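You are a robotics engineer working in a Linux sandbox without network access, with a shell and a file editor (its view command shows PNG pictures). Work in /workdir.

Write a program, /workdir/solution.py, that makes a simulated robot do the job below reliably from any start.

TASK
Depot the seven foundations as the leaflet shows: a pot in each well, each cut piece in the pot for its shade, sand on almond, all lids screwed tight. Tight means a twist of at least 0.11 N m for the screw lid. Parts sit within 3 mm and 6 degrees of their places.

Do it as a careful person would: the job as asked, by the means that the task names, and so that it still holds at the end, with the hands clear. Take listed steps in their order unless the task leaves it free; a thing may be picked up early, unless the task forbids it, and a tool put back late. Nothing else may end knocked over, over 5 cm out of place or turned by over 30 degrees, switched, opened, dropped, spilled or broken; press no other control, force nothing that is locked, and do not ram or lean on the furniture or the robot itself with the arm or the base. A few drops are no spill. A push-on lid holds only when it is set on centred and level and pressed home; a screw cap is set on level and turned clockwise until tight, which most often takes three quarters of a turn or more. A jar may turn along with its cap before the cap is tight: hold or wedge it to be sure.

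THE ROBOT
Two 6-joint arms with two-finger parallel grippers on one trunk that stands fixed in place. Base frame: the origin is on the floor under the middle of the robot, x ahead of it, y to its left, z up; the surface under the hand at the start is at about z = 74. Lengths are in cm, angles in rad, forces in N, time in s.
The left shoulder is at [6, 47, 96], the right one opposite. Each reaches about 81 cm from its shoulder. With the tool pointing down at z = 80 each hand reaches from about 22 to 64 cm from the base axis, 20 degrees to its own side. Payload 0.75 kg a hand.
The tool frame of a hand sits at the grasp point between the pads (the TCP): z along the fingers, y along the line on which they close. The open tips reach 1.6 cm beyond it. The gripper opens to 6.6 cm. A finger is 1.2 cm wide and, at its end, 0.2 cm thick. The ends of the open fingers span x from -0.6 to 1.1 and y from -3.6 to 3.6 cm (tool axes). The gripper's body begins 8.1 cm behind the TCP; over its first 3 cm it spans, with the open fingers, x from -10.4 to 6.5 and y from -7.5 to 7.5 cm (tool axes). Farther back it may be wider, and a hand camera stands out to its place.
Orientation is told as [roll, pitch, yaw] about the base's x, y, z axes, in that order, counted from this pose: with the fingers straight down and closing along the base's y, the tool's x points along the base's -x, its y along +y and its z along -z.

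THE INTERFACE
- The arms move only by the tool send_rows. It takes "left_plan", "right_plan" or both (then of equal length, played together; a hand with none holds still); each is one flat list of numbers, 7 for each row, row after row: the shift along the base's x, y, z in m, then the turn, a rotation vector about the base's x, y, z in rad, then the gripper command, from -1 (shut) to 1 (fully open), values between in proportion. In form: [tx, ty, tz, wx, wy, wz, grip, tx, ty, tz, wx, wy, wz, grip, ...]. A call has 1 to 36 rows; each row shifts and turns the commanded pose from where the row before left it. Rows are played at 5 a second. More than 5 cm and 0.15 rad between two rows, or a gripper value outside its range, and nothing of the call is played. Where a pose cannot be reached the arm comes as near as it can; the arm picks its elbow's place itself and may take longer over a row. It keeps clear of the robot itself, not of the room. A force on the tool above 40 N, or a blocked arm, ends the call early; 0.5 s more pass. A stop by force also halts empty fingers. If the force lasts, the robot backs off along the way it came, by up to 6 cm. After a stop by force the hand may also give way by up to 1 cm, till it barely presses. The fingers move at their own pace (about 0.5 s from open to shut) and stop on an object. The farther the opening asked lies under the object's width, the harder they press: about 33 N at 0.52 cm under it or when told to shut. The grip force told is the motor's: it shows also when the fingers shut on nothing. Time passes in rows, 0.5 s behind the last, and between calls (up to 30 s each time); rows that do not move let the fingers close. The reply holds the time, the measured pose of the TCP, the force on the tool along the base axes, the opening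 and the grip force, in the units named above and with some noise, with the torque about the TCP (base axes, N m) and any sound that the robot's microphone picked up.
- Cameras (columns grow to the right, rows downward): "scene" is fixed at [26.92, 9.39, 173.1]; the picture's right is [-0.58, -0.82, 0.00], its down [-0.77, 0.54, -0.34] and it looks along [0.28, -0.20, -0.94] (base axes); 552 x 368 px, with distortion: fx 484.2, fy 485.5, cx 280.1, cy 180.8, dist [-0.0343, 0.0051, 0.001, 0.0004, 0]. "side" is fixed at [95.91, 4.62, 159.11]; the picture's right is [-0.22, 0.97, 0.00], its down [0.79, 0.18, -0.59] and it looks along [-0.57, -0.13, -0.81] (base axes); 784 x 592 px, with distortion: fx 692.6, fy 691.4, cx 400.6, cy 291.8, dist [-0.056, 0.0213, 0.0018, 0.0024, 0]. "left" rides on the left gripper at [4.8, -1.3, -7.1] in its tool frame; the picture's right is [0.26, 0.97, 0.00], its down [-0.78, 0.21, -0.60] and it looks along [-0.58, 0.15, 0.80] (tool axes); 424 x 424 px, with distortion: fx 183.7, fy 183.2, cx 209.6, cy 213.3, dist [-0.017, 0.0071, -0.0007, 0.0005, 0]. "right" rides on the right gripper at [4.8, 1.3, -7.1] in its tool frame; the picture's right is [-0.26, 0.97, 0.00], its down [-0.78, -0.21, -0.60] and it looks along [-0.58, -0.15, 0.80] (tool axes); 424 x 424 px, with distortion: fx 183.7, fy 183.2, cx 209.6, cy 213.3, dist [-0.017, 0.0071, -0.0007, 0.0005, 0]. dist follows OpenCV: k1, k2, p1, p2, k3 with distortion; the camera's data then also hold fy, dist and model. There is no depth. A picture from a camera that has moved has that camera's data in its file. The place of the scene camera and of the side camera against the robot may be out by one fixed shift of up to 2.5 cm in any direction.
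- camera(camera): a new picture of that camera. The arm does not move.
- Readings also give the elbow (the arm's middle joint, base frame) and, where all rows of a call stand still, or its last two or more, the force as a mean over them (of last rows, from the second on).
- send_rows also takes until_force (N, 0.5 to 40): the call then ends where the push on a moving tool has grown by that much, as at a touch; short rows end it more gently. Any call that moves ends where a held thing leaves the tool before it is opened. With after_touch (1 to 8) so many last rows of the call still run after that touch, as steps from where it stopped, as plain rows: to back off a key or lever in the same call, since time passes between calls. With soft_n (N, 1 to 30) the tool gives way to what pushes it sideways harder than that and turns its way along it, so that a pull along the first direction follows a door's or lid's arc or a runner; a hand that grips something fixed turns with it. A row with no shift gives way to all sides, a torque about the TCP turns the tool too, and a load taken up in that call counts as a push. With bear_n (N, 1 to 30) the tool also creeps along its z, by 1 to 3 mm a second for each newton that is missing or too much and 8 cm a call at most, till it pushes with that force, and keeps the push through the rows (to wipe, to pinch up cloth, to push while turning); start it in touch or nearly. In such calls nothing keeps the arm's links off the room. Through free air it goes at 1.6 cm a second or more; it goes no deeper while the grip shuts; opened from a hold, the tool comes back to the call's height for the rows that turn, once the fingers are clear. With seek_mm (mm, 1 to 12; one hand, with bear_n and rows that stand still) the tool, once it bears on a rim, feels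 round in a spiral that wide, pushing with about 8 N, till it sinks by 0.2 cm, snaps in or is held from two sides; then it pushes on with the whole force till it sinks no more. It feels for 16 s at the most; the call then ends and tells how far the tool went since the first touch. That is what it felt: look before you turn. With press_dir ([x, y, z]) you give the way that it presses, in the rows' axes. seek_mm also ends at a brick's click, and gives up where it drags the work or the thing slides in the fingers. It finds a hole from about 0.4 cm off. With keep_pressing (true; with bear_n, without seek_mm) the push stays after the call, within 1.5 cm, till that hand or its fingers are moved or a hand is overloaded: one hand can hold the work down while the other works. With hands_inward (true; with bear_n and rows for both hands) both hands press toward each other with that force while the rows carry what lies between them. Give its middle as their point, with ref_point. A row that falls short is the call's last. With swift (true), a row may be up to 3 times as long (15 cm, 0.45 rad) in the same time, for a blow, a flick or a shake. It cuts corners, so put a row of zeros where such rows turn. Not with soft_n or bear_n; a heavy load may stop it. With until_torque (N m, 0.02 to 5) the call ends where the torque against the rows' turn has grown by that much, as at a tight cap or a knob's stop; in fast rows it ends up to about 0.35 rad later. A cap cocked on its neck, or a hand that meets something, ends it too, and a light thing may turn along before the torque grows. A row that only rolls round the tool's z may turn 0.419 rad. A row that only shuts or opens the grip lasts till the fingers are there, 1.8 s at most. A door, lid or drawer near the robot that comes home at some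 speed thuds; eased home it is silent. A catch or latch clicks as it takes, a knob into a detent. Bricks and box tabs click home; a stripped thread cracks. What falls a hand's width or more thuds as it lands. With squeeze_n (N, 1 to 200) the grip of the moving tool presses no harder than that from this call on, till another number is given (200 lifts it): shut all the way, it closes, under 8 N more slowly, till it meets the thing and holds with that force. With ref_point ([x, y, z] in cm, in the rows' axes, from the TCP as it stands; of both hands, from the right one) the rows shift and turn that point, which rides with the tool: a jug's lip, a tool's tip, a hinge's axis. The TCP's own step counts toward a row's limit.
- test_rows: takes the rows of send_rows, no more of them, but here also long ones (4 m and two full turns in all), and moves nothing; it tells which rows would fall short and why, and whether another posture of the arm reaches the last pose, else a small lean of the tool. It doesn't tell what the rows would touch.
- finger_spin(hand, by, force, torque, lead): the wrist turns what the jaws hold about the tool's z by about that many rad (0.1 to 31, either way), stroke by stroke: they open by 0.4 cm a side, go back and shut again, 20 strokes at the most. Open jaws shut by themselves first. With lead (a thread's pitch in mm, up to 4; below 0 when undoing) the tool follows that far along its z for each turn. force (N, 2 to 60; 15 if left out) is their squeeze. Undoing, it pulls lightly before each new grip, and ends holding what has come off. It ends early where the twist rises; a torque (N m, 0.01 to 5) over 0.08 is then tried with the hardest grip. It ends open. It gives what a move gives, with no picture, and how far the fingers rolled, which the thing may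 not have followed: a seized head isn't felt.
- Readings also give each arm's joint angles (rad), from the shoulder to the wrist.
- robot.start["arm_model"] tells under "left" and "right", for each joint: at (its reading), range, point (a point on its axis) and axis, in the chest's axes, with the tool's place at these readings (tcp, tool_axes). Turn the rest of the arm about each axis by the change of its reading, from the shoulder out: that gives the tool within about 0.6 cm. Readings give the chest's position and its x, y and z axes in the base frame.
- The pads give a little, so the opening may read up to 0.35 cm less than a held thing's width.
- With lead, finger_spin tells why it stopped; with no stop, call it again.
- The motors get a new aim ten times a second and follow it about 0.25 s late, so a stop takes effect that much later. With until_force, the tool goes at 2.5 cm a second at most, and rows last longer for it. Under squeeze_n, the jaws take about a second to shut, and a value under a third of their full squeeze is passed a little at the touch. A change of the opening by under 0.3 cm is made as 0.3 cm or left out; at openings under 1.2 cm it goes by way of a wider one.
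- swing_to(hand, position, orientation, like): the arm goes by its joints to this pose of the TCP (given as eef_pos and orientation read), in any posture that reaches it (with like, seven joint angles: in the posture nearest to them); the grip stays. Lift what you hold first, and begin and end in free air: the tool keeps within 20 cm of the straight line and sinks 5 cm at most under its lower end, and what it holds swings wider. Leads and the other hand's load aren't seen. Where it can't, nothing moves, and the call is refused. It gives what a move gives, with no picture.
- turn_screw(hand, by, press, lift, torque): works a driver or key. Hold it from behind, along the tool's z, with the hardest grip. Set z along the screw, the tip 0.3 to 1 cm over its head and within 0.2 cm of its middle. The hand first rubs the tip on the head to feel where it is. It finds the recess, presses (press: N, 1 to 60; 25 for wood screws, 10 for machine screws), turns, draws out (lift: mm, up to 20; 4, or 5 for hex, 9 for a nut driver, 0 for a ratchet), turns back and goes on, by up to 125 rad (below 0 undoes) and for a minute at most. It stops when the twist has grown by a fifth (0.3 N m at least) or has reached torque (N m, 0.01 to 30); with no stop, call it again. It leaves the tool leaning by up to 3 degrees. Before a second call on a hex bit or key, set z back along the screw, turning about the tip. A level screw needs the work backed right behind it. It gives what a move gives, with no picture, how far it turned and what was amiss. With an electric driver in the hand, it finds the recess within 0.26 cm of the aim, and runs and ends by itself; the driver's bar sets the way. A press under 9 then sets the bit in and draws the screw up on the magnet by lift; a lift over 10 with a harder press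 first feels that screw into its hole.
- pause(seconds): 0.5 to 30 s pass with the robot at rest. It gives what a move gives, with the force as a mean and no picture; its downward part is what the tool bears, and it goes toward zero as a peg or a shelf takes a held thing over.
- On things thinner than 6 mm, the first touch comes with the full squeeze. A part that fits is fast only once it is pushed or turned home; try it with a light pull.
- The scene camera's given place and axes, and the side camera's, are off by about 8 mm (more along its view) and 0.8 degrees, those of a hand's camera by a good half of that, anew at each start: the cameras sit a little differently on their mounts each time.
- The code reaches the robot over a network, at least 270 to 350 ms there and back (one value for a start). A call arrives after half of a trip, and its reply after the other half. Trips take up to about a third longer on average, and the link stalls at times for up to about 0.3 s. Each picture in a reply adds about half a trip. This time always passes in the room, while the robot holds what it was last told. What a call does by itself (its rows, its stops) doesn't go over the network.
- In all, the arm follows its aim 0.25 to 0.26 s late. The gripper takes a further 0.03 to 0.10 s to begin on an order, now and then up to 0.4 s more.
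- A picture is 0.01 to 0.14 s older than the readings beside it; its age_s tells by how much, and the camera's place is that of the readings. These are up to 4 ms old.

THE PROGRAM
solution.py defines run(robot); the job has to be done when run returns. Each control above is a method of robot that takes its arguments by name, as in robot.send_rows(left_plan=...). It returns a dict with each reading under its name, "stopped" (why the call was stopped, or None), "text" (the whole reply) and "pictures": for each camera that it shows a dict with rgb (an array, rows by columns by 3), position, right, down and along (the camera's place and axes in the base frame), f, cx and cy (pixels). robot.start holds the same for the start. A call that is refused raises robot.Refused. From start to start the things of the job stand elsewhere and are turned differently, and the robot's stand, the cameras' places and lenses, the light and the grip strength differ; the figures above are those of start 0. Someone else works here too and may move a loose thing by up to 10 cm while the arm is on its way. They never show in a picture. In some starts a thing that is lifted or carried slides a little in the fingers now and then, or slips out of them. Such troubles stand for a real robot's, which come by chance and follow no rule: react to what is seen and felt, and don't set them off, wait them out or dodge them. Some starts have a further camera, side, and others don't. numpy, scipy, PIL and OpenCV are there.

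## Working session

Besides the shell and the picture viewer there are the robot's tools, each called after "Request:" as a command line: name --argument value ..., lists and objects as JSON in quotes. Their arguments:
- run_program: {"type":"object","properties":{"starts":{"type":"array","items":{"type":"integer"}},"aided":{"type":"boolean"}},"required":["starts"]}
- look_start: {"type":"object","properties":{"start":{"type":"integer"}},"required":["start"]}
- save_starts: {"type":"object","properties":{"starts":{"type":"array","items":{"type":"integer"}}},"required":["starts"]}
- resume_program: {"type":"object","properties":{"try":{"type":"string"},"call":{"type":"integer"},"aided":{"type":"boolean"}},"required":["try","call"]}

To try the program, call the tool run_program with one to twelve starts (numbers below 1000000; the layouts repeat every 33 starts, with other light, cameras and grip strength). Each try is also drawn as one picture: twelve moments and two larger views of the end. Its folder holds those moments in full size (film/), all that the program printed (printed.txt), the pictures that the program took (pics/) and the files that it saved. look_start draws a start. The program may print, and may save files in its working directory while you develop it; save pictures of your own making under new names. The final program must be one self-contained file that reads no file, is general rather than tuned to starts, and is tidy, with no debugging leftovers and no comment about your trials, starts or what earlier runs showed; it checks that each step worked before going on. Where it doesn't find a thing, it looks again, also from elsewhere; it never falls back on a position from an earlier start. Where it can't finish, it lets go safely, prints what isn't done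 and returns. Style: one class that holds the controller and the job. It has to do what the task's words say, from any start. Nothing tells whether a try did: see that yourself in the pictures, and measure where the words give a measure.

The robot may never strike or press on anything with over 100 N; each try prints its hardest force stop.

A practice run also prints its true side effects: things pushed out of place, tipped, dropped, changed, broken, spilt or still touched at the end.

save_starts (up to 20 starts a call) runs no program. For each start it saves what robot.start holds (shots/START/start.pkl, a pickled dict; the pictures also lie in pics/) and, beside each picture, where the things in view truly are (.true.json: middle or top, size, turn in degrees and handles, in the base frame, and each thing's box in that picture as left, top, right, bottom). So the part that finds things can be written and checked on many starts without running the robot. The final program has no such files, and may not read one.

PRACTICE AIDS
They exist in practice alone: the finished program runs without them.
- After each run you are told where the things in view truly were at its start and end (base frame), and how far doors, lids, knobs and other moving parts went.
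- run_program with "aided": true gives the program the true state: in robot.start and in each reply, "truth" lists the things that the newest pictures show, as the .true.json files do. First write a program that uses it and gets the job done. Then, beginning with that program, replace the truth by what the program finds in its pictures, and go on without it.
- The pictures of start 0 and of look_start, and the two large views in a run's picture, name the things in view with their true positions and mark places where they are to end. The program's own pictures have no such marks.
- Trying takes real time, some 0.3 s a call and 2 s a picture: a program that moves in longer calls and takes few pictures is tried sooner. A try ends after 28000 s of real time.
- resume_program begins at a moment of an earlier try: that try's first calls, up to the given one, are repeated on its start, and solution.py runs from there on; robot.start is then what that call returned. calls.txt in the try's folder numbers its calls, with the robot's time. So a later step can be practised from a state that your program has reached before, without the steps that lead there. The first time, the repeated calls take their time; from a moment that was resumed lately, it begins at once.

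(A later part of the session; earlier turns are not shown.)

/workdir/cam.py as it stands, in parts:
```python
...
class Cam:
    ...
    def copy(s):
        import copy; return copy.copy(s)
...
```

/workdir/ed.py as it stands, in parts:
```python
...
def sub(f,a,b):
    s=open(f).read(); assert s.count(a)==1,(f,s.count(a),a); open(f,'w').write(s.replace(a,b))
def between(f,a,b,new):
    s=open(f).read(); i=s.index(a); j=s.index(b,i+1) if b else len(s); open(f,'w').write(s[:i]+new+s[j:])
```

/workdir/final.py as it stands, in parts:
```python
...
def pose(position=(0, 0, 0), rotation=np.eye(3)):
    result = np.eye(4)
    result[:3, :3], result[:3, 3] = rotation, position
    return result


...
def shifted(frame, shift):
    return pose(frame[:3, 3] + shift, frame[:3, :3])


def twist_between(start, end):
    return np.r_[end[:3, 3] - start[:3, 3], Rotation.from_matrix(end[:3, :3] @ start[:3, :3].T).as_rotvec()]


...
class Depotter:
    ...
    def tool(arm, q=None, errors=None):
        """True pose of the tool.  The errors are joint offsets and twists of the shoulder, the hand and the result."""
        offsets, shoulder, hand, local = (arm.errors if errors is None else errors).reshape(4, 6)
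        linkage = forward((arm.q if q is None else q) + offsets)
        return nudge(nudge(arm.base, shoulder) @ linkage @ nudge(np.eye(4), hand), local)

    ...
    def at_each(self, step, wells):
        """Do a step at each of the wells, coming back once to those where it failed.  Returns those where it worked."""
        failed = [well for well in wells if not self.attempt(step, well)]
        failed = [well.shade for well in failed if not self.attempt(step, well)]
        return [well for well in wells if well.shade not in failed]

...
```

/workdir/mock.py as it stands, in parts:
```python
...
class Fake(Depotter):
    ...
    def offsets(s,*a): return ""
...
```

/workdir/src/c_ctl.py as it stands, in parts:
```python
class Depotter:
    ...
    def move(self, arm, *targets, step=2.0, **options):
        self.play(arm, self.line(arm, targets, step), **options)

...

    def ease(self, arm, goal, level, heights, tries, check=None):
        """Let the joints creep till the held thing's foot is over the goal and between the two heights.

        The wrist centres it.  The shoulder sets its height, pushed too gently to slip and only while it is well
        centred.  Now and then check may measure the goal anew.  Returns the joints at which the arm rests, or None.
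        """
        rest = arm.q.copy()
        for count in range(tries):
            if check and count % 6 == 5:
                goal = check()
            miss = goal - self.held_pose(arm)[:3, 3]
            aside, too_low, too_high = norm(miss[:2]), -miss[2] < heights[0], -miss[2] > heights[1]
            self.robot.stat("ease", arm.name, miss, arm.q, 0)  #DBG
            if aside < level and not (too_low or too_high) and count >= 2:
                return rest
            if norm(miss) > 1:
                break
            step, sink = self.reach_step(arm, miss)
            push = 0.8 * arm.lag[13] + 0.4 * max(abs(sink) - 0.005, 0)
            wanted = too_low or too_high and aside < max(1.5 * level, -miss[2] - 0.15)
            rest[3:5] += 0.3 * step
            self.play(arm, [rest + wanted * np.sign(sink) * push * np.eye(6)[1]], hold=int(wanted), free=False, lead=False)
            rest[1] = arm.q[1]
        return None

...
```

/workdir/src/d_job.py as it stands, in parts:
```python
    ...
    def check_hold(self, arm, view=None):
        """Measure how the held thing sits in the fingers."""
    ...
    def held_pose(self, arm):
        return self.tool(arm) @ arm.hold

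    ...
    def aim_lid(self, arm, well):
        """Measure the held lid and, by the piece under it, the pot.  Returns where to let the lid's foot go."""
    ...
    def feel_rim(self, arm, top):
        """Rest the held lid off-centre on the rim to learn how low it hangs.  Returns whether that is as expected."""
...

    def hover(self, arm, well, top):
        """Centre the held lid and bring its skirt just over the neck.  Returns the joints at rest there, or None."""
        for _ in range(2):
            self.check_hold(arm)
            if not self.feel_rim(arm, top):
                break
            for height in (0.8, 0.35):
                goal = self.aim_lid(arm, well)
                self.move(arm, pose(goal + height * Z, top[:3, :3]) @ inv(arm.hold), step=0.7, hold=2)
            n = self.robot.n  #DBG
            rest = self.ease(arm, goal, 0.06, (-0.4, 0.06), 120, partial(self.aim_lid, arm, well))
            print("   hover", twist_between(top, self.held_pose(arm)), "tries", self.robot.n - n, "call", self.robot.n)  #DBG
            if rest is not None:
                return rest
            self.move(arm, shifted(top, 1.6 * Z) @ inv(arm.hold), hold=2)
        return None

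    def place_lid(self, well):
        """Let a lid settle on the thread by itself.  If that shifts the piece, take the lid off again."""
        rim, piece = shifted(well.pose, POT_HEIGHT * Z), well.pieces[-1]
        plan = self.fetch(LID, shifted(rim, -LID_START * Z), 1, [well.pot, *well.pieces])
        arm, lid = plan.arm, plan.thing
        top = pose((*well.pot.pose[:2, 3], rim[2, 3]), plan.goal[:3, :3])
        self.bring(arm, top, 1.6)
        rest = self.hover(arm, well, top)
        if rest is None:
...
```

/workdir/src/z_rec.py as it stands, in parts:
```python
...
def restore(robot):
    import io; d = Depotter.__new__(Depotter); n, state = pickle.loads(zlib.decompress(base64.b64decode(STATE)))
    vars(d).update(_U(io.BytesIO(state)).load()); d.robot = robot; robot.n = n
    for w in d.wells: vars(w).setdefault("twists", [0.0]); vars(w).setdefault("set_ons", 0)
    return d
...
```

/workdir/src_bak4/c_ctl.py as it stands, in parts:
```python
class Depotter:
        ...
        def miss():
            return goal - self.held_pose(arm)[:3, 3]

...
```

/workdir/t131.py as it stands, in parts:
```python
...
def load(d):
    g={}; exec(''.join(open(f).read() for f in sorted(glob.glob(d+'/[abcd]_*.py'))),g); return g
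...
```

```bash
cd /workdir && sed -n 280,475p src/d_job.py
```

```text
        self.move(arm, self.within_reach(arm, shifted(self.tool(arm), 2.0 * Z)), hold=2)
        here, yaw = self.held_pose(arm)[:3, 3], yaw_of(self.held_pose(arm))
        spots, opening = sorted(self.free_spots(thing), key=lambda spot: norm(spot - here)), thing.kind.width + 0.8
        goals = (pose(spot, turn((yaw + change) * Z)) for spot in spots for change in sorted(ANY_TURN[::2], key=abs))
        goals = (goal for goal in goals if self.comfort(arm, goal @ inv(arm.hold), opening, [thing]) is not None)
        self.put_down(arm, next(goals, resting(thing.kind, here, yaw)))

    def back_off(self, arm, width):
        """Open the fingers beyond the width and draw the hand up."""
        arm.held = None
        self.play(arm, [arm.q], then=max(arm.width, width) + 0.7, hold=1, free=False)
        self.move(arm, self.within_reach(arm, shifted(self.tool(arm), 4 * Z)), hold=2)

    def note_placed(self, arm, thing, well):
        """Note a piece as lying in the well's pot or a lid as sitting on it.  The next look at it checks that."""
        thing.loose = False
        if thing.kind is LID:
            well.lid, thing.pose = thing, shifted(well.pot.pose, (POT_HEIGHT - LID_START) * Z)
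        else:
            well.lookout = arm, self.tool(arm)
            well.pieces.append(thing)

    def recover(self, thing):
        """Clear the hand and look for the thing that was lost.  A piece found nowhere else may still be on its stick."""
        arm, carried = self.active, self.active.held
        print("LOST", thing and thing.kind.name, "held" if arm.held else "", self.tool(arm)[:3, 3], arm.width, "call", self.robot.n)  #DBG
        if carried:
            carried.pose, arm.held = self.held_pose(arm), None
            self.play(arm, [], hold=5, free=False)
            if arm.width > carried.kind.width - 0.6:
                arm.held = carried
                return self.set_aside(arm)
        self.back_off(arm, thing.kind.width if thing else 0)
        for well in (well for well in self.wells if well.pot and not well.lid):
            if carried and carried.kind is not POT and norm((carried.pose - well.pose)[:2, 3]) < 1:
                return self.note_placed(arm, carried, well)
        if thing:
            self.things = [other for other in self.things if other is not thing]
            self.search(thing.kind, thing.pose[:3, 3])
            if self.missing(thing.kind) and not carried and on_stick(thing):
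                self.things.append(thing)

    # ------------------------------------------------------------ pots

    def insert_pot(self, arm, goal):
        """Dip one corner into the well, push it into the well's corner, then level the pot and lower it."""
        inward = np.sign(arm.base[:3, 3] - goal[:3, 3]) * (1, 1, 0)
        corner = goal[:3, 3] + POT_HALF * inward

        def slanted(slant, push, height):
            frame = nudge(goal, np.r_[push * inward + height * Z, slant * np.cross(Z, inward)], corner)
            return frame @ inv(arm.hold)

        self.travel(arm, slanted(0.1, -0.25, WELL_DEPTH + 0.9))
        self.look(arm)
        self.move(arm, slanted(0.1, -0.25, WELL_DEPTH + 0.2), hold=2)
        self.settle(arm, slanted(0.1, -0.25, WELL_DEPTH + 0.2), 0.12, 0.15, 0.02)
        for stage in ((0.1, -0.25, WELL_DEPTH - 0.5), (0.1, 0.25, WELL_DEPTH - 0.6), (0, 0.2, -0.1), (0, 0, -0.2)):
            self.move(arm, slanted(*stage), step=0.4, hold=1, free=False)
        error = twist_between(goal, self.held_pose(arm))
        print("   inserted", error)  #DBG
        return error[2] < 0.3

    @staticmethod
    def holds_pot(views, well):
        """Whether the views show a pot in a well that had none so far.  If so, it is noted."""
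        fit = find_neck(best_views(views, well.pose[:3, 3], 2), on_white(POT), well.pose)
        if not well.pot: print("   neck", well.shade, round(fit.score, 2), fit.matched, fit.twist[:2])  #DBG
        if well.pot or fit.score < 0.8 or fit.matched < 25:
            return False
        well.pot = make_thing(POT, fit.pose, loose=False)
        return True

    def place_pot(self, well):
        if well.pot:
            return True
        plan = self.fetch(POT, well.pose, -1)
        if not self.insert_pot(plan.arm, plan.goal):
            self.set_aside(plan.arm)
            return False
        self.let_go(plan.arm)
        view = self.look(plan.arm)
        self.note("placed", view, POT, well.pose)  #DBG
        if not self.holds_pot([view], well):
            raise self.Lost(plan.thing)
        self.things = [well.pot if thing is plan.thing else thing for thing in self.things]
        return True

    # ------------------------------------------------------------ pieces

    def look_round(self, well):
        """Views of a pot from above and from two sides where the fingers do not hide it."""
        arm, above = well.lookout
        width, neck = 2 * PIECE_RADIUS + 0.7, carry(well.pose, LID_RIM[0] + POT_HEIGHT * Z)
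        self.take_turn(arm)
        self.travel(arm, above, width=width)
        views = [self.look(arm)]
        sides = [tool for tool in (shifted(above, shift) for shift in circle(5.5, 16)[0])
                 if self.reaches(arm, tool) and self.room(carry(tool, hand_points(width))) > 0.8
                 and in_sight(views[0], project(altered(views[0], pose=tool @ arm.mount), neck)).mean() > 0.8]
        for tool in max(itertools.combinations(sides, 2), key=lambda pair: norm(pair[0] - pair[1]), default=sides):
            self.travel(arm, tool)
            views.append(self.look(arm))
        return views

    @staticmethod
    def fit_contents(views, well):
        """Fit a pot's neck, and the top of each piece in it as if none lay on it."""
        neck = find_neck(views, POT, well.pose)
        seats = well.pose[2, 3] + POT_FLOOR + np.cumsum([0] + [lower.kind.height for lower in well.pieces[:-1]])
        faces = [find_face(views, piece.kind, pose((*neck.pose[:2, 3], seat))) for piece, seat in zip(well.pieces, seats)]
        return Record(neck=neck, faces=faces, seat=seats[-1], score=neck.share + faces[-1].share + 0.2 * len(views))

    def examine(self, well):
        """Measure a pot and the top piece in it, leaving out a view that disagrees with the others."""
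        piece, views = well.pieces[-1], self.look_round(well)
        fits = [self.fit_contents(some, well) for some in (views, *itertools.combinations(views, 2))]
        best = max(fits, key=lambda fit: fit.score)
        well.pot.pose = pose((*best.neck.pose[:2, 3], well.pose[2, 3]))
        piece.pose = pose((*best.faces[-1].pose[:2, 3], best.seat))
        print("   piece", piece.kind.name, len(views), [round(fit.score, 2) for fit in fits], [round(fit.share, 2) for fit in best.faces], (piece.pose - well.pot.pose)[:2, 3], "pot", best.neck.twist[:2], self.offsets(well))  #DBG
        for view in views: self.note("examine", view, piece.kind, piece.pose, well.pot.pose)  #DBG
        face = project(views[0], carry(piece.pose, PIECE_RIM[0] / 2 + piece.kind.height * Z))
        if np.median(warmth(sample(views[0].rgb, face))) < 15 or fits[0].faces[0].share > fits[0].faces[-1].share + 0.05:
            raise self.Lost(well.pieces.pop())

    def slide(self, arm, well, shift):
        """Slide the pieces in a pot, with the shut fingertips resting lightly on their top."""
        piece = well.pieces[-1]
        ignore, top = [well.pot, *well.pieces], piece.pose[2, 3] + piece.kind.height
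        stances = ((self.stance(arm, piece.kind, piece.pose, lean, 0, ignore, FIRM_REACH), lean) for lean in UPRIGHT)
        yaw, lean = next((stance for stance in stances if stance[0] is not None), (None, None))
        if yaw is None:
            return
        fingers = hand_points(0) @ pointing(yaw, lean).T
        lowest = fingers[:, 2].min()
        inside = fingers[fingers[:, 2] < lowest + well.pose[2, 3] + POT_HEIGHT - top + 0.1]
        skid = turn(self.bearing(arm, piece.pose[:3, 3]) * Z) @ (SKID * X)
        start = well.pot.pose[:3, 3] - (inside.min(0) + inside.max(0) + shift) / 2 - skid
        touch, shift = pose((*start[:2], top - lowest), pointing(yaw, lean)), shift - skid
        arm.hold = inv(touch) @ pose((*well.pot.pose[:2, 3], top))
        self.travel(arm, shifted(touch, 2.0 * Z), width=0)
        self.look(arm)
        self.move(arm, shifted(touch, 1.1 * Z), step=0.7, hold=2)
        self.settle(arm, shifted(touch, 1.0 * Z), 0.06, 0.2, 0.03)
        self.move(arm, shifted(touch, 0.4 * Z), step=0.5, hold=2)
        pressed = self.joints(arm, shifted(touch, -0.2 * Z))
        self.move(arm, shifted(touch, -0.2 * Z), step=0.3, hold=1, free=False)
        goal = self.held_pose(arm)[:3, 3] + shift
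        print("      touch", round(np.degrees(lean)), twist_between(touch, self.tool(arm))[:3], arm.reply[arm.name + "_ft_force"], "shift", shift)  #DBG
        for _ in range(10):
            miss = goal - self.held_pose(arm)[:3, 3]
            if miss @ shift < 0.04 * norm(shift):
                break
            pressed[3:5] += 0.6 * self.reach_step(arm, miss)[0]
            self.play(arm, [pressed], free=False)
        print("      slid", _, goal - self.held_pose(arm)[:3, 3], arm.reply[arm.name + "_ft_force"], "call", self.robot.n)  #DBG
        self.move(arm, shifted(self.tool(arm), 2.0 * Z), step=1.0, hold=2)

    def centre(self, well):
        """Check that the pieces lie in the middle of their pot, and slide them there if not."""
        piece = well.pieces[-1]
        self.examine(well)
        for _ in range(4):
            shift = np.mean([(well.pot.pose - each.pose)[:3, 3] for each in well.pieces], 0) * (1, 1, 0)
            if norm(shift) < CENTRED:
                break
            before = piece.pose
            self.slide(well.lookout[0], well, shift)
            self.examine(well)
            for lower in well.pieces[:-1]:
                lower.pose = shifted(lower.pose, (piece.pose - before)[:3, 3])

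    def drop_piece(self, kind, well):
        """Lower the piece into the pot's neck as far as the fingers allow and release it there."""
        rim = well.pose[2, 3] + POT_HEIGHT
        plan = self.fetch(kind, shifted(well.pose, (POT_HEIGHT - 0.2) * Z), 0, [well.pot, *well.pieces])
        arm, piece = plan.arm, plan.thing
        self.bring(arm, shifted(plan.goal, 0.2 * Z), 1.6)
        for height in (0.7, 0.0):
            self.check_hold(arm)
            goal = pose((*well.pot.pose[:2, 3], rim), plan.goal[:3, :3])
            tool = goal @ inv(arm.hold)
            hand = carry(tool, hand_points(kind.width))
            tool = shifted(tool, (rim + 0.25 + height - hand[norm(hand - goal[:3, 3], axis=1) < 4, 2].min()) * Z)
            self.move(arm, tool, step=0.7, hold=2)
        n = self.robot.n  #DBG
        rest = self.ease(arm, (tool @ arm.hold)[:3, 3], 0.05, (-0.15, 0.15), 30)
        self.note("drop", self.hand_view(arm), kind, self.held_pose(arm), goal)  #DBG
        print("   at", twist_between(goal, self.held_pose(arm)), "tries", self.robot.n - n - 1, "call", self.robot.n)  #DBG
        self.let_go(arm, rest)
        self.note_placed(arm, piece, well)

    def fill_pot(self, well):
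        if well.pieces:
            self.centre(well)
```

```bash
cd /workdir && cat e28.py; cat mk.sh; cat final.sh; cat src/z_rec.py; ls; ls runs 2>/dev/null | tail -20
```

```text
TAIL = 1
def main(robot, keep):
    d = restore(robot); play = d.play
    def low(arm, path, *a, **k):
        if 'until_torque' in k and norm(path[-1] - arm.q) < 0.3: k['until_torque'] = 0.08
        return play(arm, path, *a, **k)
    d.play = low
    d.at_each(d.close_pot, [d.wells[0], d.wells[3], d.wells[4]])
    print('end')
#!/bin/bash
# usage: mk.sh main.py [RUN LABEL] -> practice build (optionally with embedded checkpoint state)
cd /workdir; cat src/a_geo.py src/b_*.py src/c_*.py src/d_*.py $1 src/z_rec.py 2>/dev/null > solution.py
if [ -n "$2" ]; then python - <<P
import pickle,glob,zlib,base64
d=glob.glob('/workdir/runs/$2*')[0]; c=pickle.load(open(d+'/keep.pkl','rb'))['ckpt']['$3']
open('solution.py','a').write('STATE=%r\n'%base64.b64encode(zlib.compress(pickle.dumps(c))).decode()); print('resume',d,'call',c[0])
P
fi
python -c "import ast;ast.parse(open('/workdir/solution.py').read())"; wc -l solution.py
#!/bin/bash
cd /workdir
( cat src/a_geo.py src/b_obj.py src/c_ctl.py src/d_job.py | grep -v '#DBG'; printf '\n\ndef run(robot):\n    Depotter(robot).work()\n' ) > final.py
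python -c "import ast;ast.parse(open('/workdir/final.py').read())"; wc -l final.py; awk '{ if (length>125) n++ } END {print n" lines over 125"}' final.py


import pickle, traceback, base64, zlib, copy
KINDS = {k.name: k for k in (POT, LID, *PIECES)}
class Rec:
    def __init__(s, robot):
        s.r = robot; s.start = robot.start; s.Refused = robot.Refused; s.log = []; s.n = 0; s.truth = robot.start.get('truth')
    def stat(s, *a): KEEP.setdefault('stat', []).append((s.n, *a))
    def __getattr__(s, name):
        def call(**kw):
            out = getattr(s.r, name)(**kw); s.n += 1
            s.truth = out.get('truth') or s.truth
            if 'ound' in out.get('text', '') and name != 'camera': print('      SOUND', s.n, [l for l in out['text'].split('\n') if 'ound' in l])
            s.log.append((name, kw, {k: v for k, v in out.items() if k not in ('pictures', 'text')})); return out
        return call
KEEP = {'notes': [], 'ckpt': {}}
def _note(self, label, view, kind=None, frame=None, extra=None):
    small = altered(view, rgb=cv2.imencode('.png', np.clip(view.rgb / self.active.balance if label != 'survey' else view.rgb, 0, 255).round().astype(np.uint8))[1], grey=None, hidden=np.packbits(view.hidden), balance=self.active.balance if label != 'survey' else 1.0,
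                    truth=self.robot.truth, tool=self.tool(self.active), arm=self.active.name, extra=extra, width=self.active.width)
    KEEP['notes'].append((label, small, kind and kind.name, frame, self.robot.n))
class _P(pickle.Pickler):
    def persistent_id(s, o): return next((n for n, k in KINDS.items() if o is k), None)
class _U(pickle.Unpickler):
    def persistent_load(s, n): return KINDS[n]
def _checkpoint(self, label):
    import io; f = io.BytesIO(); _P(f).dump({k: v for k, v in vars(self).items() if k != 'robot'})
    KEEP['ckpt'][label] = (self.robot.n, f.getvalue()); print('== checkpoint', label, self.robot.n)
def _offsets(self, well):
    tr = self.robot.truth
    if not tr: return ''
    c = well.pose[:2, 3] - self.left.base[:2, 3] + self.left.shoulder[:2]; out = []
    pot = [t for t in tr if 'pot' in t['name'] and norm(np.array(t['centre'][:2]) - c) < 3]
    for p in well.pieces:
        pc = [t for t in tr if p.kind.name in t['name']]
        out.append('%d,%d' % tuple(np.round(10 * (np.array(pc[0]['centre'][:2]) - pot[0]['centre'][:2]))) + ('t%d' % pc[0]['tilt'] if pc[0]['tilt'] else '') if pc and pot else '-')
    return 'TRUE ' + '/'.join(out)
Depotter.offsets = _offsets
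Depotter.note = _note; Depotter.checkpoint = _checkpoint
def restore(robot):
    import io; d = Depotter.__new__(Depotter); n, state = pickle.loads(zlib.decompress(base64.b64decode(STATE)))
    vars(d).update(_U(io.BytesIO(state)).load()); d.robot = robot; robot.n = n
    for w in d.wells: vars(w).setdefault("twists", [0.0]); vars(w).setdefault("set_ons", 0)
    return d
np.set_printoptions(precision=2, suppress=True, linewidth=200)
def run(robot):
    rec = Rec(robot); KEEP['truth'] = rec.truth
    import io, contextlib; out = io.StringIO()
    try:
        with contextlib.redirect_stdout(out):
            try: main(rec, KEEP)
            except Exception: traceback.print_exc(file=out)
    finally:
        open('out.txt', 'w').write(out.getvalue()); print('\n'.join(out.getvalue().split('\n')[-TAIL:]))
        pickle.dump(rec.log, open('log.pkl', 'wb')); pickle.dump(KEEP, open('keep.pkl', 'wb'))
all_truth.pkl
aslant.pkl
ba.pkl
ba2.pkl
cache.py
cam.py
chk.py
dv.py
e10.py
e11.py
e12.py
e13.py
e14.py
e15.py
e16.py
e17.py
e18.py
e19.py
e2.py
e20.py
e21.py
e22.py
e23.py
e24.py
e25.py
e26.py
e27.py
e28.py
e3.py
e4.py
e5.py
e6.py
e7.py
e8.py
e9.py
ed.py
edge.py
exbase.py
final.py
final.sh
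fix.py
kin.py
lay.pkl
lg.sh
lids.pkl
lidsights.pkl
mk.sh
mock.py
mont.py
mount.pkl
mounts.pkl
o0.txt
o1.txt
p1.py
p2.py
p3.py
pics
plot.py
pots.pkl
rows.pkl
runs
shots
solution.py
src
src_bak1
src_bak10
src_bak2
src_bak3
src_bak4
src_bak5
src_bak6
src_bak7
src_bak8
src_bak9
start0
summ.py
t1.py
t10.py
t100.py
t101.py
t102.py
t103.py
t104.py
t105.py
t106.py
t107.py
t108.py
t109.py
t11.py
t110.py
t111.py
t112.py
t113.py
t114.py
t115.py
t116.py
t117.py
t118.py
t119.py
t12.py
t120.py
t121.py
t122.py
t123.py
t124.py
t125.py
t126.py
t127.py
t128.py
t129.py
t13.py
t130.py
t131.py
t132.py
t133.py
t134.py
t14.py
t15.py
t16.py
t17.py
t18.py
t19.py
t2.py
t20.py
t21.py
t22.py
t23.py
t24.py
t25.py
t26.py
t27.py
t28.py
t29.py
t3.py
t30.py
t31.py
t32.py
t33.py
t34.py
t35.py
t36.py
t37.py
t38.py
t39.py
t4.py
t40.py
t41.py
t42.py
t43.py
t44.py
t45.py
t46.py
t47.py
t48.py
t49.py
t5.py
t50.py
t51.py
t52.py
t53.py
t54.py
t55.py
t56.py
t57.py
t58.py
t59.py
t6.py
t60.py
t61.py
t62.py
t63.py
t64.py
t65.py
t66.py
t67.py
t68.py
t69.py
t7.py
t70.py
t71.py
t72.py
t73.py
t74.py
t75.py
t76.py
t77.py
t78.py
t8.py
t80.py
t81.py
t82.py
t83.py
t84.py
t85.py
t86.py
t87.py
t88.py
t89.py
t9.py
t90.py
t91.py
t92.py
t93.py
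t94.py
t95.py
t96.py
t97.py
t98.py
t99.py
tl.py
tr.py
tt.py
up.py
v
040_start155
041_start190
041_start191
041_start192
041_start193
041_start195
041_start196
042_start199
042_start200
042_start205
042_start208
042_start216
042_start226
043_start216
044_start300
044_start301
044_start302
044_start303
044_start304
044_start305
```

```bash
cd /workdir && ls runs/044_start300 && head -c 1500 runs/044_start300/calls.txt && wc -l runs/044_start300/calls.txt && cat runs/044_start300/printed.txt | tail -30 && cat e12.py && cat t134.py
```

```text
calls.txt
film
film.png
pics
printed.txt
solution.py
1 0.2 s camera
2 5.6 s send_rows
3 8.3 s send_rows
4 8.7 s camera
5 12.2 s send_rows
6 12.6 s camera
7 16.7 s send_rows
8 17.0 s camera
9 19.7 s send_rows
10 20.1 s camera
11 25.6 s send_rows
12 25.9 s camera
13 29.0 s send_rows
14 29.4 s camera
15 31.8 s send_rows
16 32.3 s camera
17 35.9 s send_rows
18 36.3 s camera
19 42.9 s send_rows
20 47.4 s send_rows
21 47.9 s camera
22 51.5 s send_rows
23 51.9 s camera
24 56.2 s send_rows
25 56.6 s camera
26 59.4 s send_rows
27 59.8 s camera
28 65.1 s send_rows
29 65.5 s camera
30 68.7 s send_rows
31 69.1 s camera
32 71.6 s send_rows
33 72.1 s camera
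34 75.9 s send_rows
35 76.2 s camera
36 90.7 s send_rows
37 91.1 s camera
38 94.2 s send_rows
39 95.7 s send_rows
40 97.2 s send_rows
41 98.7 s send_rows
42 100.8 s send_rows
43 102.5 s send_rows
44 102.9 s camera
45 107.9 s send_rows
46 108.3 s camera
47 110.0 s send_rows
48 111.8 s send_rows
49 113.7 s send_rows
50 118.4 s send_rows
51 119.9 s send_rows
52 121.5 s send_rows
53 123.4 s send_rows
54 123.8 s camera
55 129.2 s send_rows
56 129.6 s camera
57 132.6 s send_rows
58 134.7 s send_rows
59 136.3 s send_rows
60 136.8 s camera
61 142.2 s send_rows
62 142.5 s camera
63 144.2 s send_rows
64 145.8 s send_rows
65 147.4 s send_rows
66 149.2 s send_rows
67 153.8 s send_rows
68 155.3 s send_rows
69 156.9 s send_rows
70 158.9 s send_rows
71 159.3 s camera
72 166.0 s send_rows
73 171.4 s send_rows
74 171.8 s camera
75 173.5 s send_rows
76 175.6 s send_rows
77 178.2 s send_rows
78 178.5 s came1469 runs/044_start300/calls.txt
Not done - cocoa well: cocoa piece, lid, tightening


TAIL = 2
def main(robot, keep):
    Depotter(robot).work()
from dv import *
rows=[]
for d in sorted(glob.glob('runs/04[123]*')+glob.glob('runs/035*')):
    K=pickle.load(open(d+'/keep.pkl','rb')); E=[s for s in K['stat'] if s[1]=='ease']; t=open(d+'/out.txt').read()
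    import re
    for tries,call in re.findall(r'hover .* tries (\d+) call (\d+)',t):
        tries,call=int(tries),int(call); M=np.array([s[3] for s in E if call-tries<=s[0]<=call])
        inb=(-M[:,2]<0.06); rows.append((d[5:],call,len(M),int(inb.sum()),M))
print('in-band counts',np.bincount([min(r[3],20) for r in rows]))
print('lowest',np.histogram([(-r[4][:,2]).min() for r in rows],[-1,-.3,-.2,-.15,-.1,-.05,0,.06,1])[0])
for r in sorted(rows,key=lambda r:-r[3])[:5]:
    M=r[4]; k=max(1,len(M)//26); print(r[:4]); print('  aside',' '.join(f'{x*100:3.0f}' for x in norm(M[::k,:2],axis=1))); print('  z    ',' '.join(f'{-x*100:3.0f}' for x in M[::k,2]))
r=max(rows,key=lambda r:r[2]); M=r[4]; k=4; print(r[:4]); print('  x',' '.join(f'{x*100:3.0f}' for x in M[::k,0])); print('  y',' '.join(f'{x*100:3.0f}' for x in M[::k,1])); print('  z',' '.join(f'{-x*100:3.0f}' for x in M[::k,2]))
```

```bash
cd /workdir && ls runs/044_start300/pics | wc -l && ls runs/044_start300/pics | sed -n '330,345p' && python - <<'P'
import json,glob,numpy as np
fs=sorted(glob.glob('runs/044_start300/pics/*.json'))
print(json.load(open(fs[200])).keys())
calls=[l.split() for l in open('runs/044_start300/calls.txt')]
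cams=[c for c in calls if c[-1]=='camera']
print(len(fs),len(cams))
# find long runs of camera every 7th call
n=[int(c[0]) for c in cams]
for i in range(1,len(n)-1):
    if n[i]-n[i-1]==7 and n[i+1]-n[i]==7: print(i,n[i],end='; ')
P
```

```text
526
395_right.png
397_right.json
397_right.png
400_right.json
400_right.png
407_right.json
407_right.png
409_right.json
409_right.png
432_right.json
432_right.png
434_right.json
434_right.png
436_right.json
436_right.png
440_left.json
dict_keys(['position', 'right', 'down', 'along', 'f', 'cx', 'cy', 'fy', 'dist', 'model', 'age_s'])
263 259
95 413; 96 420; 97 427; 98 434; 99 441; 100 448; 101 455; 102 462; 103 469; 104 476; 105 483; 106 490; 107 497; 108 504; 109 511; 110 518; 111 525; 112 532; 113 539; 118 562; 119 569; 120 576; 121 583; 122 590; 123 597; 124 604; 125 611; 126 618; 127 625; 128 632; 129 639; 130 646; 131 653; 132 660; 133 667; 134 674; 135 681; 136 688; 173 800; 197 1081; 198 1088; 209 1198; 210 1205; 211 1212; 221 1296; 222 1303; 223 1310; 
```

```bash
cd /workdir && cat > t135.py <<'P'
import json,glob,numpy as np
fs=sorted(glob.glob('runs/044_start300/pics/*.json'),key=lambda f:int(f.split('/')[-1].split('_')[0]))[4:]
calls=[l.split() for l in open('runs/044_start300/calls.txt')]
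cams=[c for c in calls if c[-1]=='camera']
for i in range(86,142):
    j=json.load(open(fs[i])); p=np.array(j['position']); a=np.array(j['along'])
    q=p+a*7.0
    print(i,cams[i][0],cams[i][1],fs[i].split('/')[-1],p.round(2),q.round(2))
P
python t135.py
```

```text
86 360 766.3 407_right.json [ 46.98 -21.75  89.49] [ 47.78 -20.72  82.61]
87 362 768.9 409_right.json [ 46.97 -21.91  88.25] [ 47.78 -20.9   81.37]
88 384 795.2 432_right.json [ 46.88 -22.01  90.7 ] [ 47.8  -20.93  83.84]
89 386 797.8 434_right.json [ 45.8  -16.74  90.64] [ 46.68 -15.7   83.77]
90 388 801.6 436_right.json [ 48.12 -27.39  90.69] [ 49.   -26.32  83.83]
91 392 820.1 440_left.json [35.57  0.38 87.43] [33.95  0.1  80.63]
92 400 848.0 449_left.json [49.59 11.6  89.24] [47.99 11.21 82.44]
93 404 854.9 453_left.json [49.17 11.16 88.84] [47.61 10.8  82.03]
94 406 857.2 455_left.json [49.34 11.6  88.69] [47.82 11.2  81.87]
95 413 866.1 462_left.json [49.23 11.7  88.11] [47.64 11.3  81.31]
96 420 874.4 469_left.json [49.29 11.75 88.09] [47.7  11.33 81.29]
97 427 882.9 477_left.json [49.36 11.81 88.06] [47.77 11.35 81.26]
98 434 891.4 484_left.json [49.34 11.77 88.  ] [47.72 11.3  81.21]
99 441 899.9 491_left.json [49.33 11.8  87.92] [47.71 11.33 81.13]
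100 448 908.3 498_left.json [49.32 11.79 87.9 ] [47.75 11.3  81.1 ]
101 455 916.3 505_left.json [49.38 11.9  87.89] [47.76 11.4  81.1 ]
102 462 924.3 512_left.json [49.6  12.06 88.01] [47.91 11.3  81.26]
103 469 932.4 520_left.json [49.76 12.26 88.02] [47.96 11.32 81.32]
104 476 940.8 527_left.json [49.81 12.38 87.96] [47.96 11.35 81.29]
105 483 949.2 534_left.json [49.83 12.4  87.91] [47.93 11.31 81.26]
106 490 957.7 541_left.json [49.78 12.37 87.84] [47.88 11.32 81.19]
107 497 966.0 548_left.json [49.77 12.26 87.89] [47.89 11.25 81.22]
108 504 974.5 555_left.json [49.73 12.19 87.9 ] [47.88 11.22 81.22]
109 511 982.9 563_left.json [49.63 12.   87.99] [47.84 11.15 81.28]
110 518 991.3 570_left.json [49.55 11.87 88.04] [47.81 11.12 81.3 ]
111 525 999.8 577_left.json [49.46 11.71 88.11] [47.8  11.09 81.34]
112 532 1008.1 584_left.json [49.39 11.65 88.14] [47.76 11.12 81.35]
113 539 1016.5 591_left.json [49.4  11.68 88.16] [47.8  11.16 81.37]
114 546 1025.0 598_left.json [49.38 11.71 88.17] [47.78 11.2  81.38]
115 549 1028.8 601_left.json [49.17 11.73 89.58] [47.53 11.35 82.79]
116 553 1035.7 606_left.json [49.21 11.35 88.96] [47.7  10.88 82.14]
117 555 1038.0 608_left.json [49.35 11.73 88.79] [47.76 11.34 81.98]
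118 562 1046.3 615_left.json [49.45 11.65 88.4 ] [47.83 11.15 81.61]
119 569 1054.9 622_left.json [49.38 11.65 88.28] [47.74 11.15 81.49]
120 576 1063.1 629_left.json [49.4  11.64 88.21] [47.77 11.17 81.42]
121 583 1071.3 636_left.json [49.53 11.63 88.27] [47.93 11.11 81.48]
122 590 1079.1 643_left.json [49.45 11.62 88.23] [47.81 11.1  81.44]
123 597 1087.5 651_left.json [49.41 11.57 88.17] [47.78 11.09 81.38]
124 604 1095.8 658_left.json [49.43 11.57 88.17] [47.81 11.09 81.38]
125 611 1104.2 665_left.json [49.44 11.59 88.15] [47.83 11.11 81.35]
126 618 1112.5 672_left.json [49.42 11.55 88.15] [47.83 11.1  81.35]
127 625 1121.0 679_left.json [49.41 11.57 88.16] [47.81 11.11 81.36]
128 632 1129.2 686_left.json [49.44 11.55 88.16] [47.83 11.13 81.36]
129 639 1137.8 693_left.json [49.43 11.56 88.15] [47.81 11.13 81.35]
130 646 1146.3 701_left.json [49.44 11.57 88.15] [47.83 11.14 81.35]
131 653 1154.8 708_left.json [49.42 11.56 88.15] [47.76 11.15 81.36]
132 660 1162.3 715_left.json [49.39 11.67 88.1 ] [47.61 11.11 81.35]
133 667 1170.4 722_left.json [49.37 11.69 88.09] [47.64 11.1  81.33]
134 674 1178.9 729_left.json [49.37 11.67 88.13] [47.64 11.1  81.37]
135 681 1187.4 736_left.json [49.36 11.6  88.13] [47.65 11.07 81.36]
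136 688 1195.8 743_left.json [49.36 11.6  88.14] [47.66 11.08 81.37]
137 695 1204.3 751_left.json [49.35 11.59 88.15] [47.67 11.09 81.37]
138 700 1213.4 756_left.json [40.94 11.95 87.25] [39.42 12.06 80.42]
139 706 1235.9 762_left.json [48.84 12.09 90.37] [47.47 11.38 83.54]
140 708 1238.5 764_left.json [47.59 17.6  90.85] [46.31 16.81 84.01]
141 710 1242.2 766_left.json [44.14  9.3  90.66] [42.84  8.56 83.82]
```

```bash
cd /workdir && python t134.py
```

```text
in-band counts [ 0 80 12  7  6  6  4  1  2  1  0  0  0  1  0  1  0  0  0  0  1]
lowest [  0   0   0   2   1  14 105   0]
('042_start199', 520, 113, 20)
  aside  13   3   3   3   6   3   3   6   5   3   3   4   4   7  10   6   6   9  10   4   7   7   8  10   9  10  21   8   5
  z      58  52  49  43  43  36  31  20  27  22  19  18  11   3   8  17  12   3  20  16   8   6   9   4   5   2  15   9   5
('035_start155', 1451, 99, 15)
  aside  10   4   4   5   5   6   2   2   2   6   2   7   9   7   7   6  23  24   4   2  26  14  19  16  12   8   6   4   3   2   1   3   2
  z      48  28  21  16  16  15  15  12  11  13  10   5   6   7   7   5   7  11  19  17   9   0  10  12  16  24  20  23  19  16  15  11   7
('035_start164', 1089, 29, 13)
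  aside   2  12  11  11   8   7   6   6   6   6   5   3   4   4   4   4  11  11  12  12  12   6   7   7  10  10  10   9   3
  z      43  36  31  30  13  11  10  10   9   9  12  12  10   9   8   7  -2  -3  -1  -1  -0  -5  -4  -3 -12 -11 -10  -9  -2
('041_start196', 799, 49, 9)
  aside   4   2   1   1   1   3   6   5   5   5   7   8  12   9   5   5   5   6   8   9  13   7  13  10  16  14   4  17  14   9  12  13  12   7  15   6   7   7   6   5   8   1  12   8   7   9   9  10   3
  z      41  34  33  32  31  30  29  29  29  28  32  30  29  27  18  17  15  14  13  13  11  19  23  18  14   7  12   6  -0  15  14  14  16   9  19   8  14  13  12  10  10   7  -1   0   0   0   0   1   5
('035_start152', 1007, 57, 8)
  aside  10   4  10  14   4   4   5   4   2   1   1   1   2   2   3   6  15   8  15   9   5   8   8   8   7  15   9   6   5
  z      44  38  34  39  32  30  27  28  24  23  22  20  18  17  14  13  14   8   8  16  13   8   1   2   5  16  12   8   4
('042_start199', 520, 113, 20)
  x -13  -0   3   3  -5   2  -0   0  -4  -2   0  -1   3   7  -8   2   4  -1   6  -3  -6   2   8  -8   8   6 -13  -7  -4
  y  -2  -3  -1  -2   3   3   3  -6   2  -2  -3   4   3  -3  -6   6   5  -9   8  -2  -4  -6  -2   6   3  -7  17   3   3
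  z  58  52  49  43  43  36  31  20  27  22  19  18  11   3   8  17  12   3  20  16   8   6   9   4   5   2  15   9   5
```

```bash
cd /workdir && cat ed.py && python - <<'P'
from ed import *
sub(C,'''    def ease(self, arm, goal, level, heights, tries, check=None):
        """Let the joints creep till the held thing's foot is over the goal and between the two heights.

        The wrist centres it.  The shoulder sets its height, pushed too gently to slip and only while it is well
        centred.  Now and then check may measure the goal anew.  Returns the joints at which the arm rests, or None.
        """
        rest = arm.q.copy()
''','''    def ease(self, arm, goal, level, heights, tries, check=None, funnel=0.0):
        """Let the joints creep till the held thing's foot is over the goal and between the two heights.

        The wrist centres it.  The shoulder sets its height, pushed too gently to slip and only while it is well
        centred.  While it is above, check may measure the goal anew.  With a funnel that guides it, it need be the less
        centred the deeper and longer it has been down.  Returns the joints at which the arm rests, or None.
        """
        rest, leeway, too_high = arm.q.copy(), level, True
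''')
sub(C,'''            if check and count % 6 == 5:
''','''            if check and too_high and count % 6 == 5:
''')
sub(C,'''            if aside < level and not (too_low or too_high) and count >= 2:
''','''            leeway += funnel * max(miss[2] + heights[1], 0)
            if aside < leeway and not (too_low or too_high) and count >= 2:
''')
between(D,'    def hover(self','    def place_lid(self','''    def hover(self, arm, well, top):
        """Centre the held lid and bring its skirt just over the neck.  Returns the joints at rest there, or None."""
        self.check_hold(arm)
        if not self.feel_rim(arm, top):
            return None
        for height in (0.8, 0.35):
            goal = self.aim_lid(arm, well)
            self.move(arm, pose(goal + height * Z, top[:3, :3]) @ inv(arm.hold), step=0.7, hold=2)
        n = self.robot.n  #DBG
        rest = self.ease(arm, goal, 0.06, (-0.4, 0.06), 150, partial(self.aim_lid, arm, well), funnel=0.2)
        print("   hover", twist_between(top, self.held_pose(arm)), "tries", self.robot.n - n, "call", self.robot.n)  #DBG
        return rest

''')
P
diff src_bak10/c_ctl.py src/c_ctl.py; diff src_bak10/d_job.py src/d_job.py; for r in runs/042*; do python - <<P
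import pickle; K=pickle.load(open('$r/keep.pkl','rb')); print('$r',{k:v[0] for k,v in K['ckpt'].items()})
P
done
```

```text
A,B,C,D=('src/a_geo.py','src/b_obj.py','src/c_ctl.py','src/d_job.py')
def sub(f,a,b):
    s=open(f).read(); assert s.count(a)==1,(f,s.count(a),a); open(f,'w').write(s.replace(a,b))
def between(f,a,b,new):
    s=open(f).read(); i=s.index(a); j=s.index(b,i+1) if b else len(s); open(f,'w').write(s[:i]+new+s[j:])
202c202
<     def ease(self, arm, goal, level, heights, tries, check=None):
---
>     def ease(self, arm, goal, level, heights, tries, check=None, funnel=0.0):
206c206,207
<         centred.  Now and then check may measure the goal anew.  Returns the joints at which the arm rests, or None.
---
>         centred.  While it is above, check may measure the goal anew.  With a funnel that guides it, it need be the less
>         centred the deeper and longer it has been down.  Returns the joints at which the arm rests, or None.
208c209
<         rest = arm.q.copy()
---
>         rest, leeway, too_high = arm.q.copy(), level, True
210c211
<             if check and count % 6 == 5:
---
>             if check and too_high and count % 6 == 5:
215c216,217
<             if aside < level and not (too_low or too_high) and count >= 2:
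---
>             leeway += funnel * max(miss[2] + heights[1], 0)
>             if aside < leeway and not (too_low or too_high) and count >= 2:
512,525c512,521
<         for _ in range(2):
<             self.check_hold(arm)
<             if not self.feel_rim(arm, top):
<                 break
<             for height in (0.8, 0.35):
<                 goal = self.aim_lid(arm, well)
<                 self.move(arm, pose(goal + height * Z, top[:3, :3]) @ inv(arm.hold), step=0.7, hold=2)
<             n = self.robot.n  #DBG
<             rest = self.ease(arm, goal, 0.06, (-0.4, 0.06), 120, partial(self.aim_lid, arm, well))
<             print("   hover", twist_between(top, self.held_pose(arm)), "tries", self.robot.n - n, "call", self.robot.n)  #DBG
<             if rest is not None:
<                 return rest
<             self.move(arm, shifted(top, 1.6 * Z) @ inv(arm.hold), hold=2)
<         return None
---
>         self.check_hold(arm)
>         if not self.feel_rim(arm, top):
>             return None
>         for height in (0.8, 0.35):
>             goal = self.aim_lid(arm, well)
>             self.move(arm, pose(goal + height * Z, top[:3, :3]) @ inv(arm.hold), step=0.7, hold=2)
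>         n = self.robot.n  #DBG
>         rest = self.ease(arm, goal, 0.06, (-0.4, 0.06), 150, partial(self.aim_lid, arm, well), funnel=0.2)
>         print("   hover", twist_between(top, self.held_pose(arm)), "tries", self.robot.n - n, "call", self.robot.n)  #DBG
>         return rest
runs/042_start199 {'ready': 35, 'pots': 157, 'pieces': 372}
runs/042_start200 {'ready': 35, 'pots': 256, 'pieces': 482}
runs/042_start205 {'ready': 35, 'pots': 187, 'pieces': 395}
runs/042_start208 {'ready': 35, 'pots': 172, 'pieces': 407}
runs/042_start216 {'ready': 35, 'pots': 177, 'pieces': 438}
runs/042_start226 {'ready': 35, 'pots': 209, 'pieces': 416}
```

```bash
cd /workdir && cat > e29.py <<'P'


TAIL = 1
def main(robot, keep):
    d = restore(robot); feel, aim, hover = d.feel_rim, d.aim_lid, d.hover
    BIAS = {0: (0.24, 0.0), 1: (0.15, 0.0), 2: (0.1, 0.12), 3: (0.0, 0.15)}; now = [0, 0]; seen = set()
    def feel2(arm, top):
        ok = feel(arm, top)
        arm.grasp = arm.hold = inv(d.tool(arm)) @ shifted(d.held_pose(arm), now[0] * Z)
        return ok
    def aim2(arm, well): return aim(arm, well) + now[1] * X
    def hover2(arm, well, top):
        k = d.wells.index(well) if False else [w.shade for w in d.wells].index(well.shade)
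        now[:] = BIAS[k] if k not in seen else (0, 0); seen.add(k); print('BIAS', k, now, d.offsets(well))
        return hover(arm, well, top)
    d.feel_rim, d.aim_lid, d.hover = feel2, aim2, hover2
    d.at_each(d.close_pot, d.wells[:4])
    print('end')
P
./mk.sh e29.py 042_start216 pieces
```

```text
resume /workdir/runs/042_start216 call 438
1955 solution.py
```

Request:
resume_program --try "042_start216" --call 438 --aided true

```text
start 216: the program ran to its end; ended at 2693 s after 971 calls; force stops 0; side effects: none; picture: runs/045_start216/film.png
truly, at the start (base frame, cm): square pot middle [32.1, 22.3, 75.8], turned -13.0 degrees; square pot middle [57.4, 17.7, 76.0], turned -27.0 degrees; square pot middle [64.7, 26.6, 75.2], turned 126.0 degrees; square pot middle [37.9, -9.7, 76.0], turned -157.0 degrees; square pot middle [31.5, 9.5, 75.7], turned -151.0 degrees; square pot middle [47.8, 29.5, 75.2], turned -119.0 degrees; cut cocoa piece middle [57.6, 9.5, 81.6], turned -90.0 degrees; cut chestnut piece middle [57.6, 4.5, 81.5], turned -90.0 degrees; cut amber piece middle [57.6, -0.5, 81.5], turned -90.0 degrees; cut toffee piece middle [57.6, -5.5, 81.5], turned -90.0 degrees; cut honey piece middle [57.6, -10.5, 81.5], turned -90.0 degrees; cut almond piece middle [57.6, -15.5, 81.5], turned -90.0 degrees; cut sand piece middle [57.6, -20.5, 81.5], turned -90.0 degrees; screw lid middle [32.1, -20.6, 75.1], turned -17.0 degrees; screw lid middle [50.0, -29.8, 75.3], turned -90.0 degrees; screw lid middle [43.2, -29.8, 75.3], turned -90.0 degrees
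truly, at the end (base frame, cm): square pot middle [48.0, -2.4, 76.4], turned 88.0 degrees; square pot middle [47.9, -8.7, 76.4], turned 0.0 degrees; square pot middle [47.9, 3.9, 76.4], turned 89.0 degrees; square pot middle [47.9, -21.3, 76.4], turned 180.0 degrees; square pot middle [48.0, -14.9, 76.4], turned -180.0 degrees; square pot middle [39.6, 9.0, 76.0], turned -62.0 degrees; cut cocoa piece middle [40.0, 9.3, 75.8], turned -76.0 degrees; cut chestnut piece middle [47.9, 4.0, 76.2], turned -136.0 degrees; cut amber piece middle [47.9, -2.3, 76.2], turned -94.0 degrees; cut toffee piece middle [47.9, -8.8, 76.2], turned -89.0 degrees; cut honey piece middle [48.0, -14.9, 76.2], turned -117.0 degrees; cut almond piece middle [47.7, -21.3, 76.2], turned 170.0 degrees; cut sand piece middle [47.9, -21.4, 77.1], turned 159.0 degrees; screw lid middle [47.9, 3.9, 77.5], turned -45.0 degrees; screw lid middle [50.0, -29.8, 75.3], turned -90.0 degrees; screw lid middle [47.9, -8.7, 77.5], turned 84.0 degrees
```

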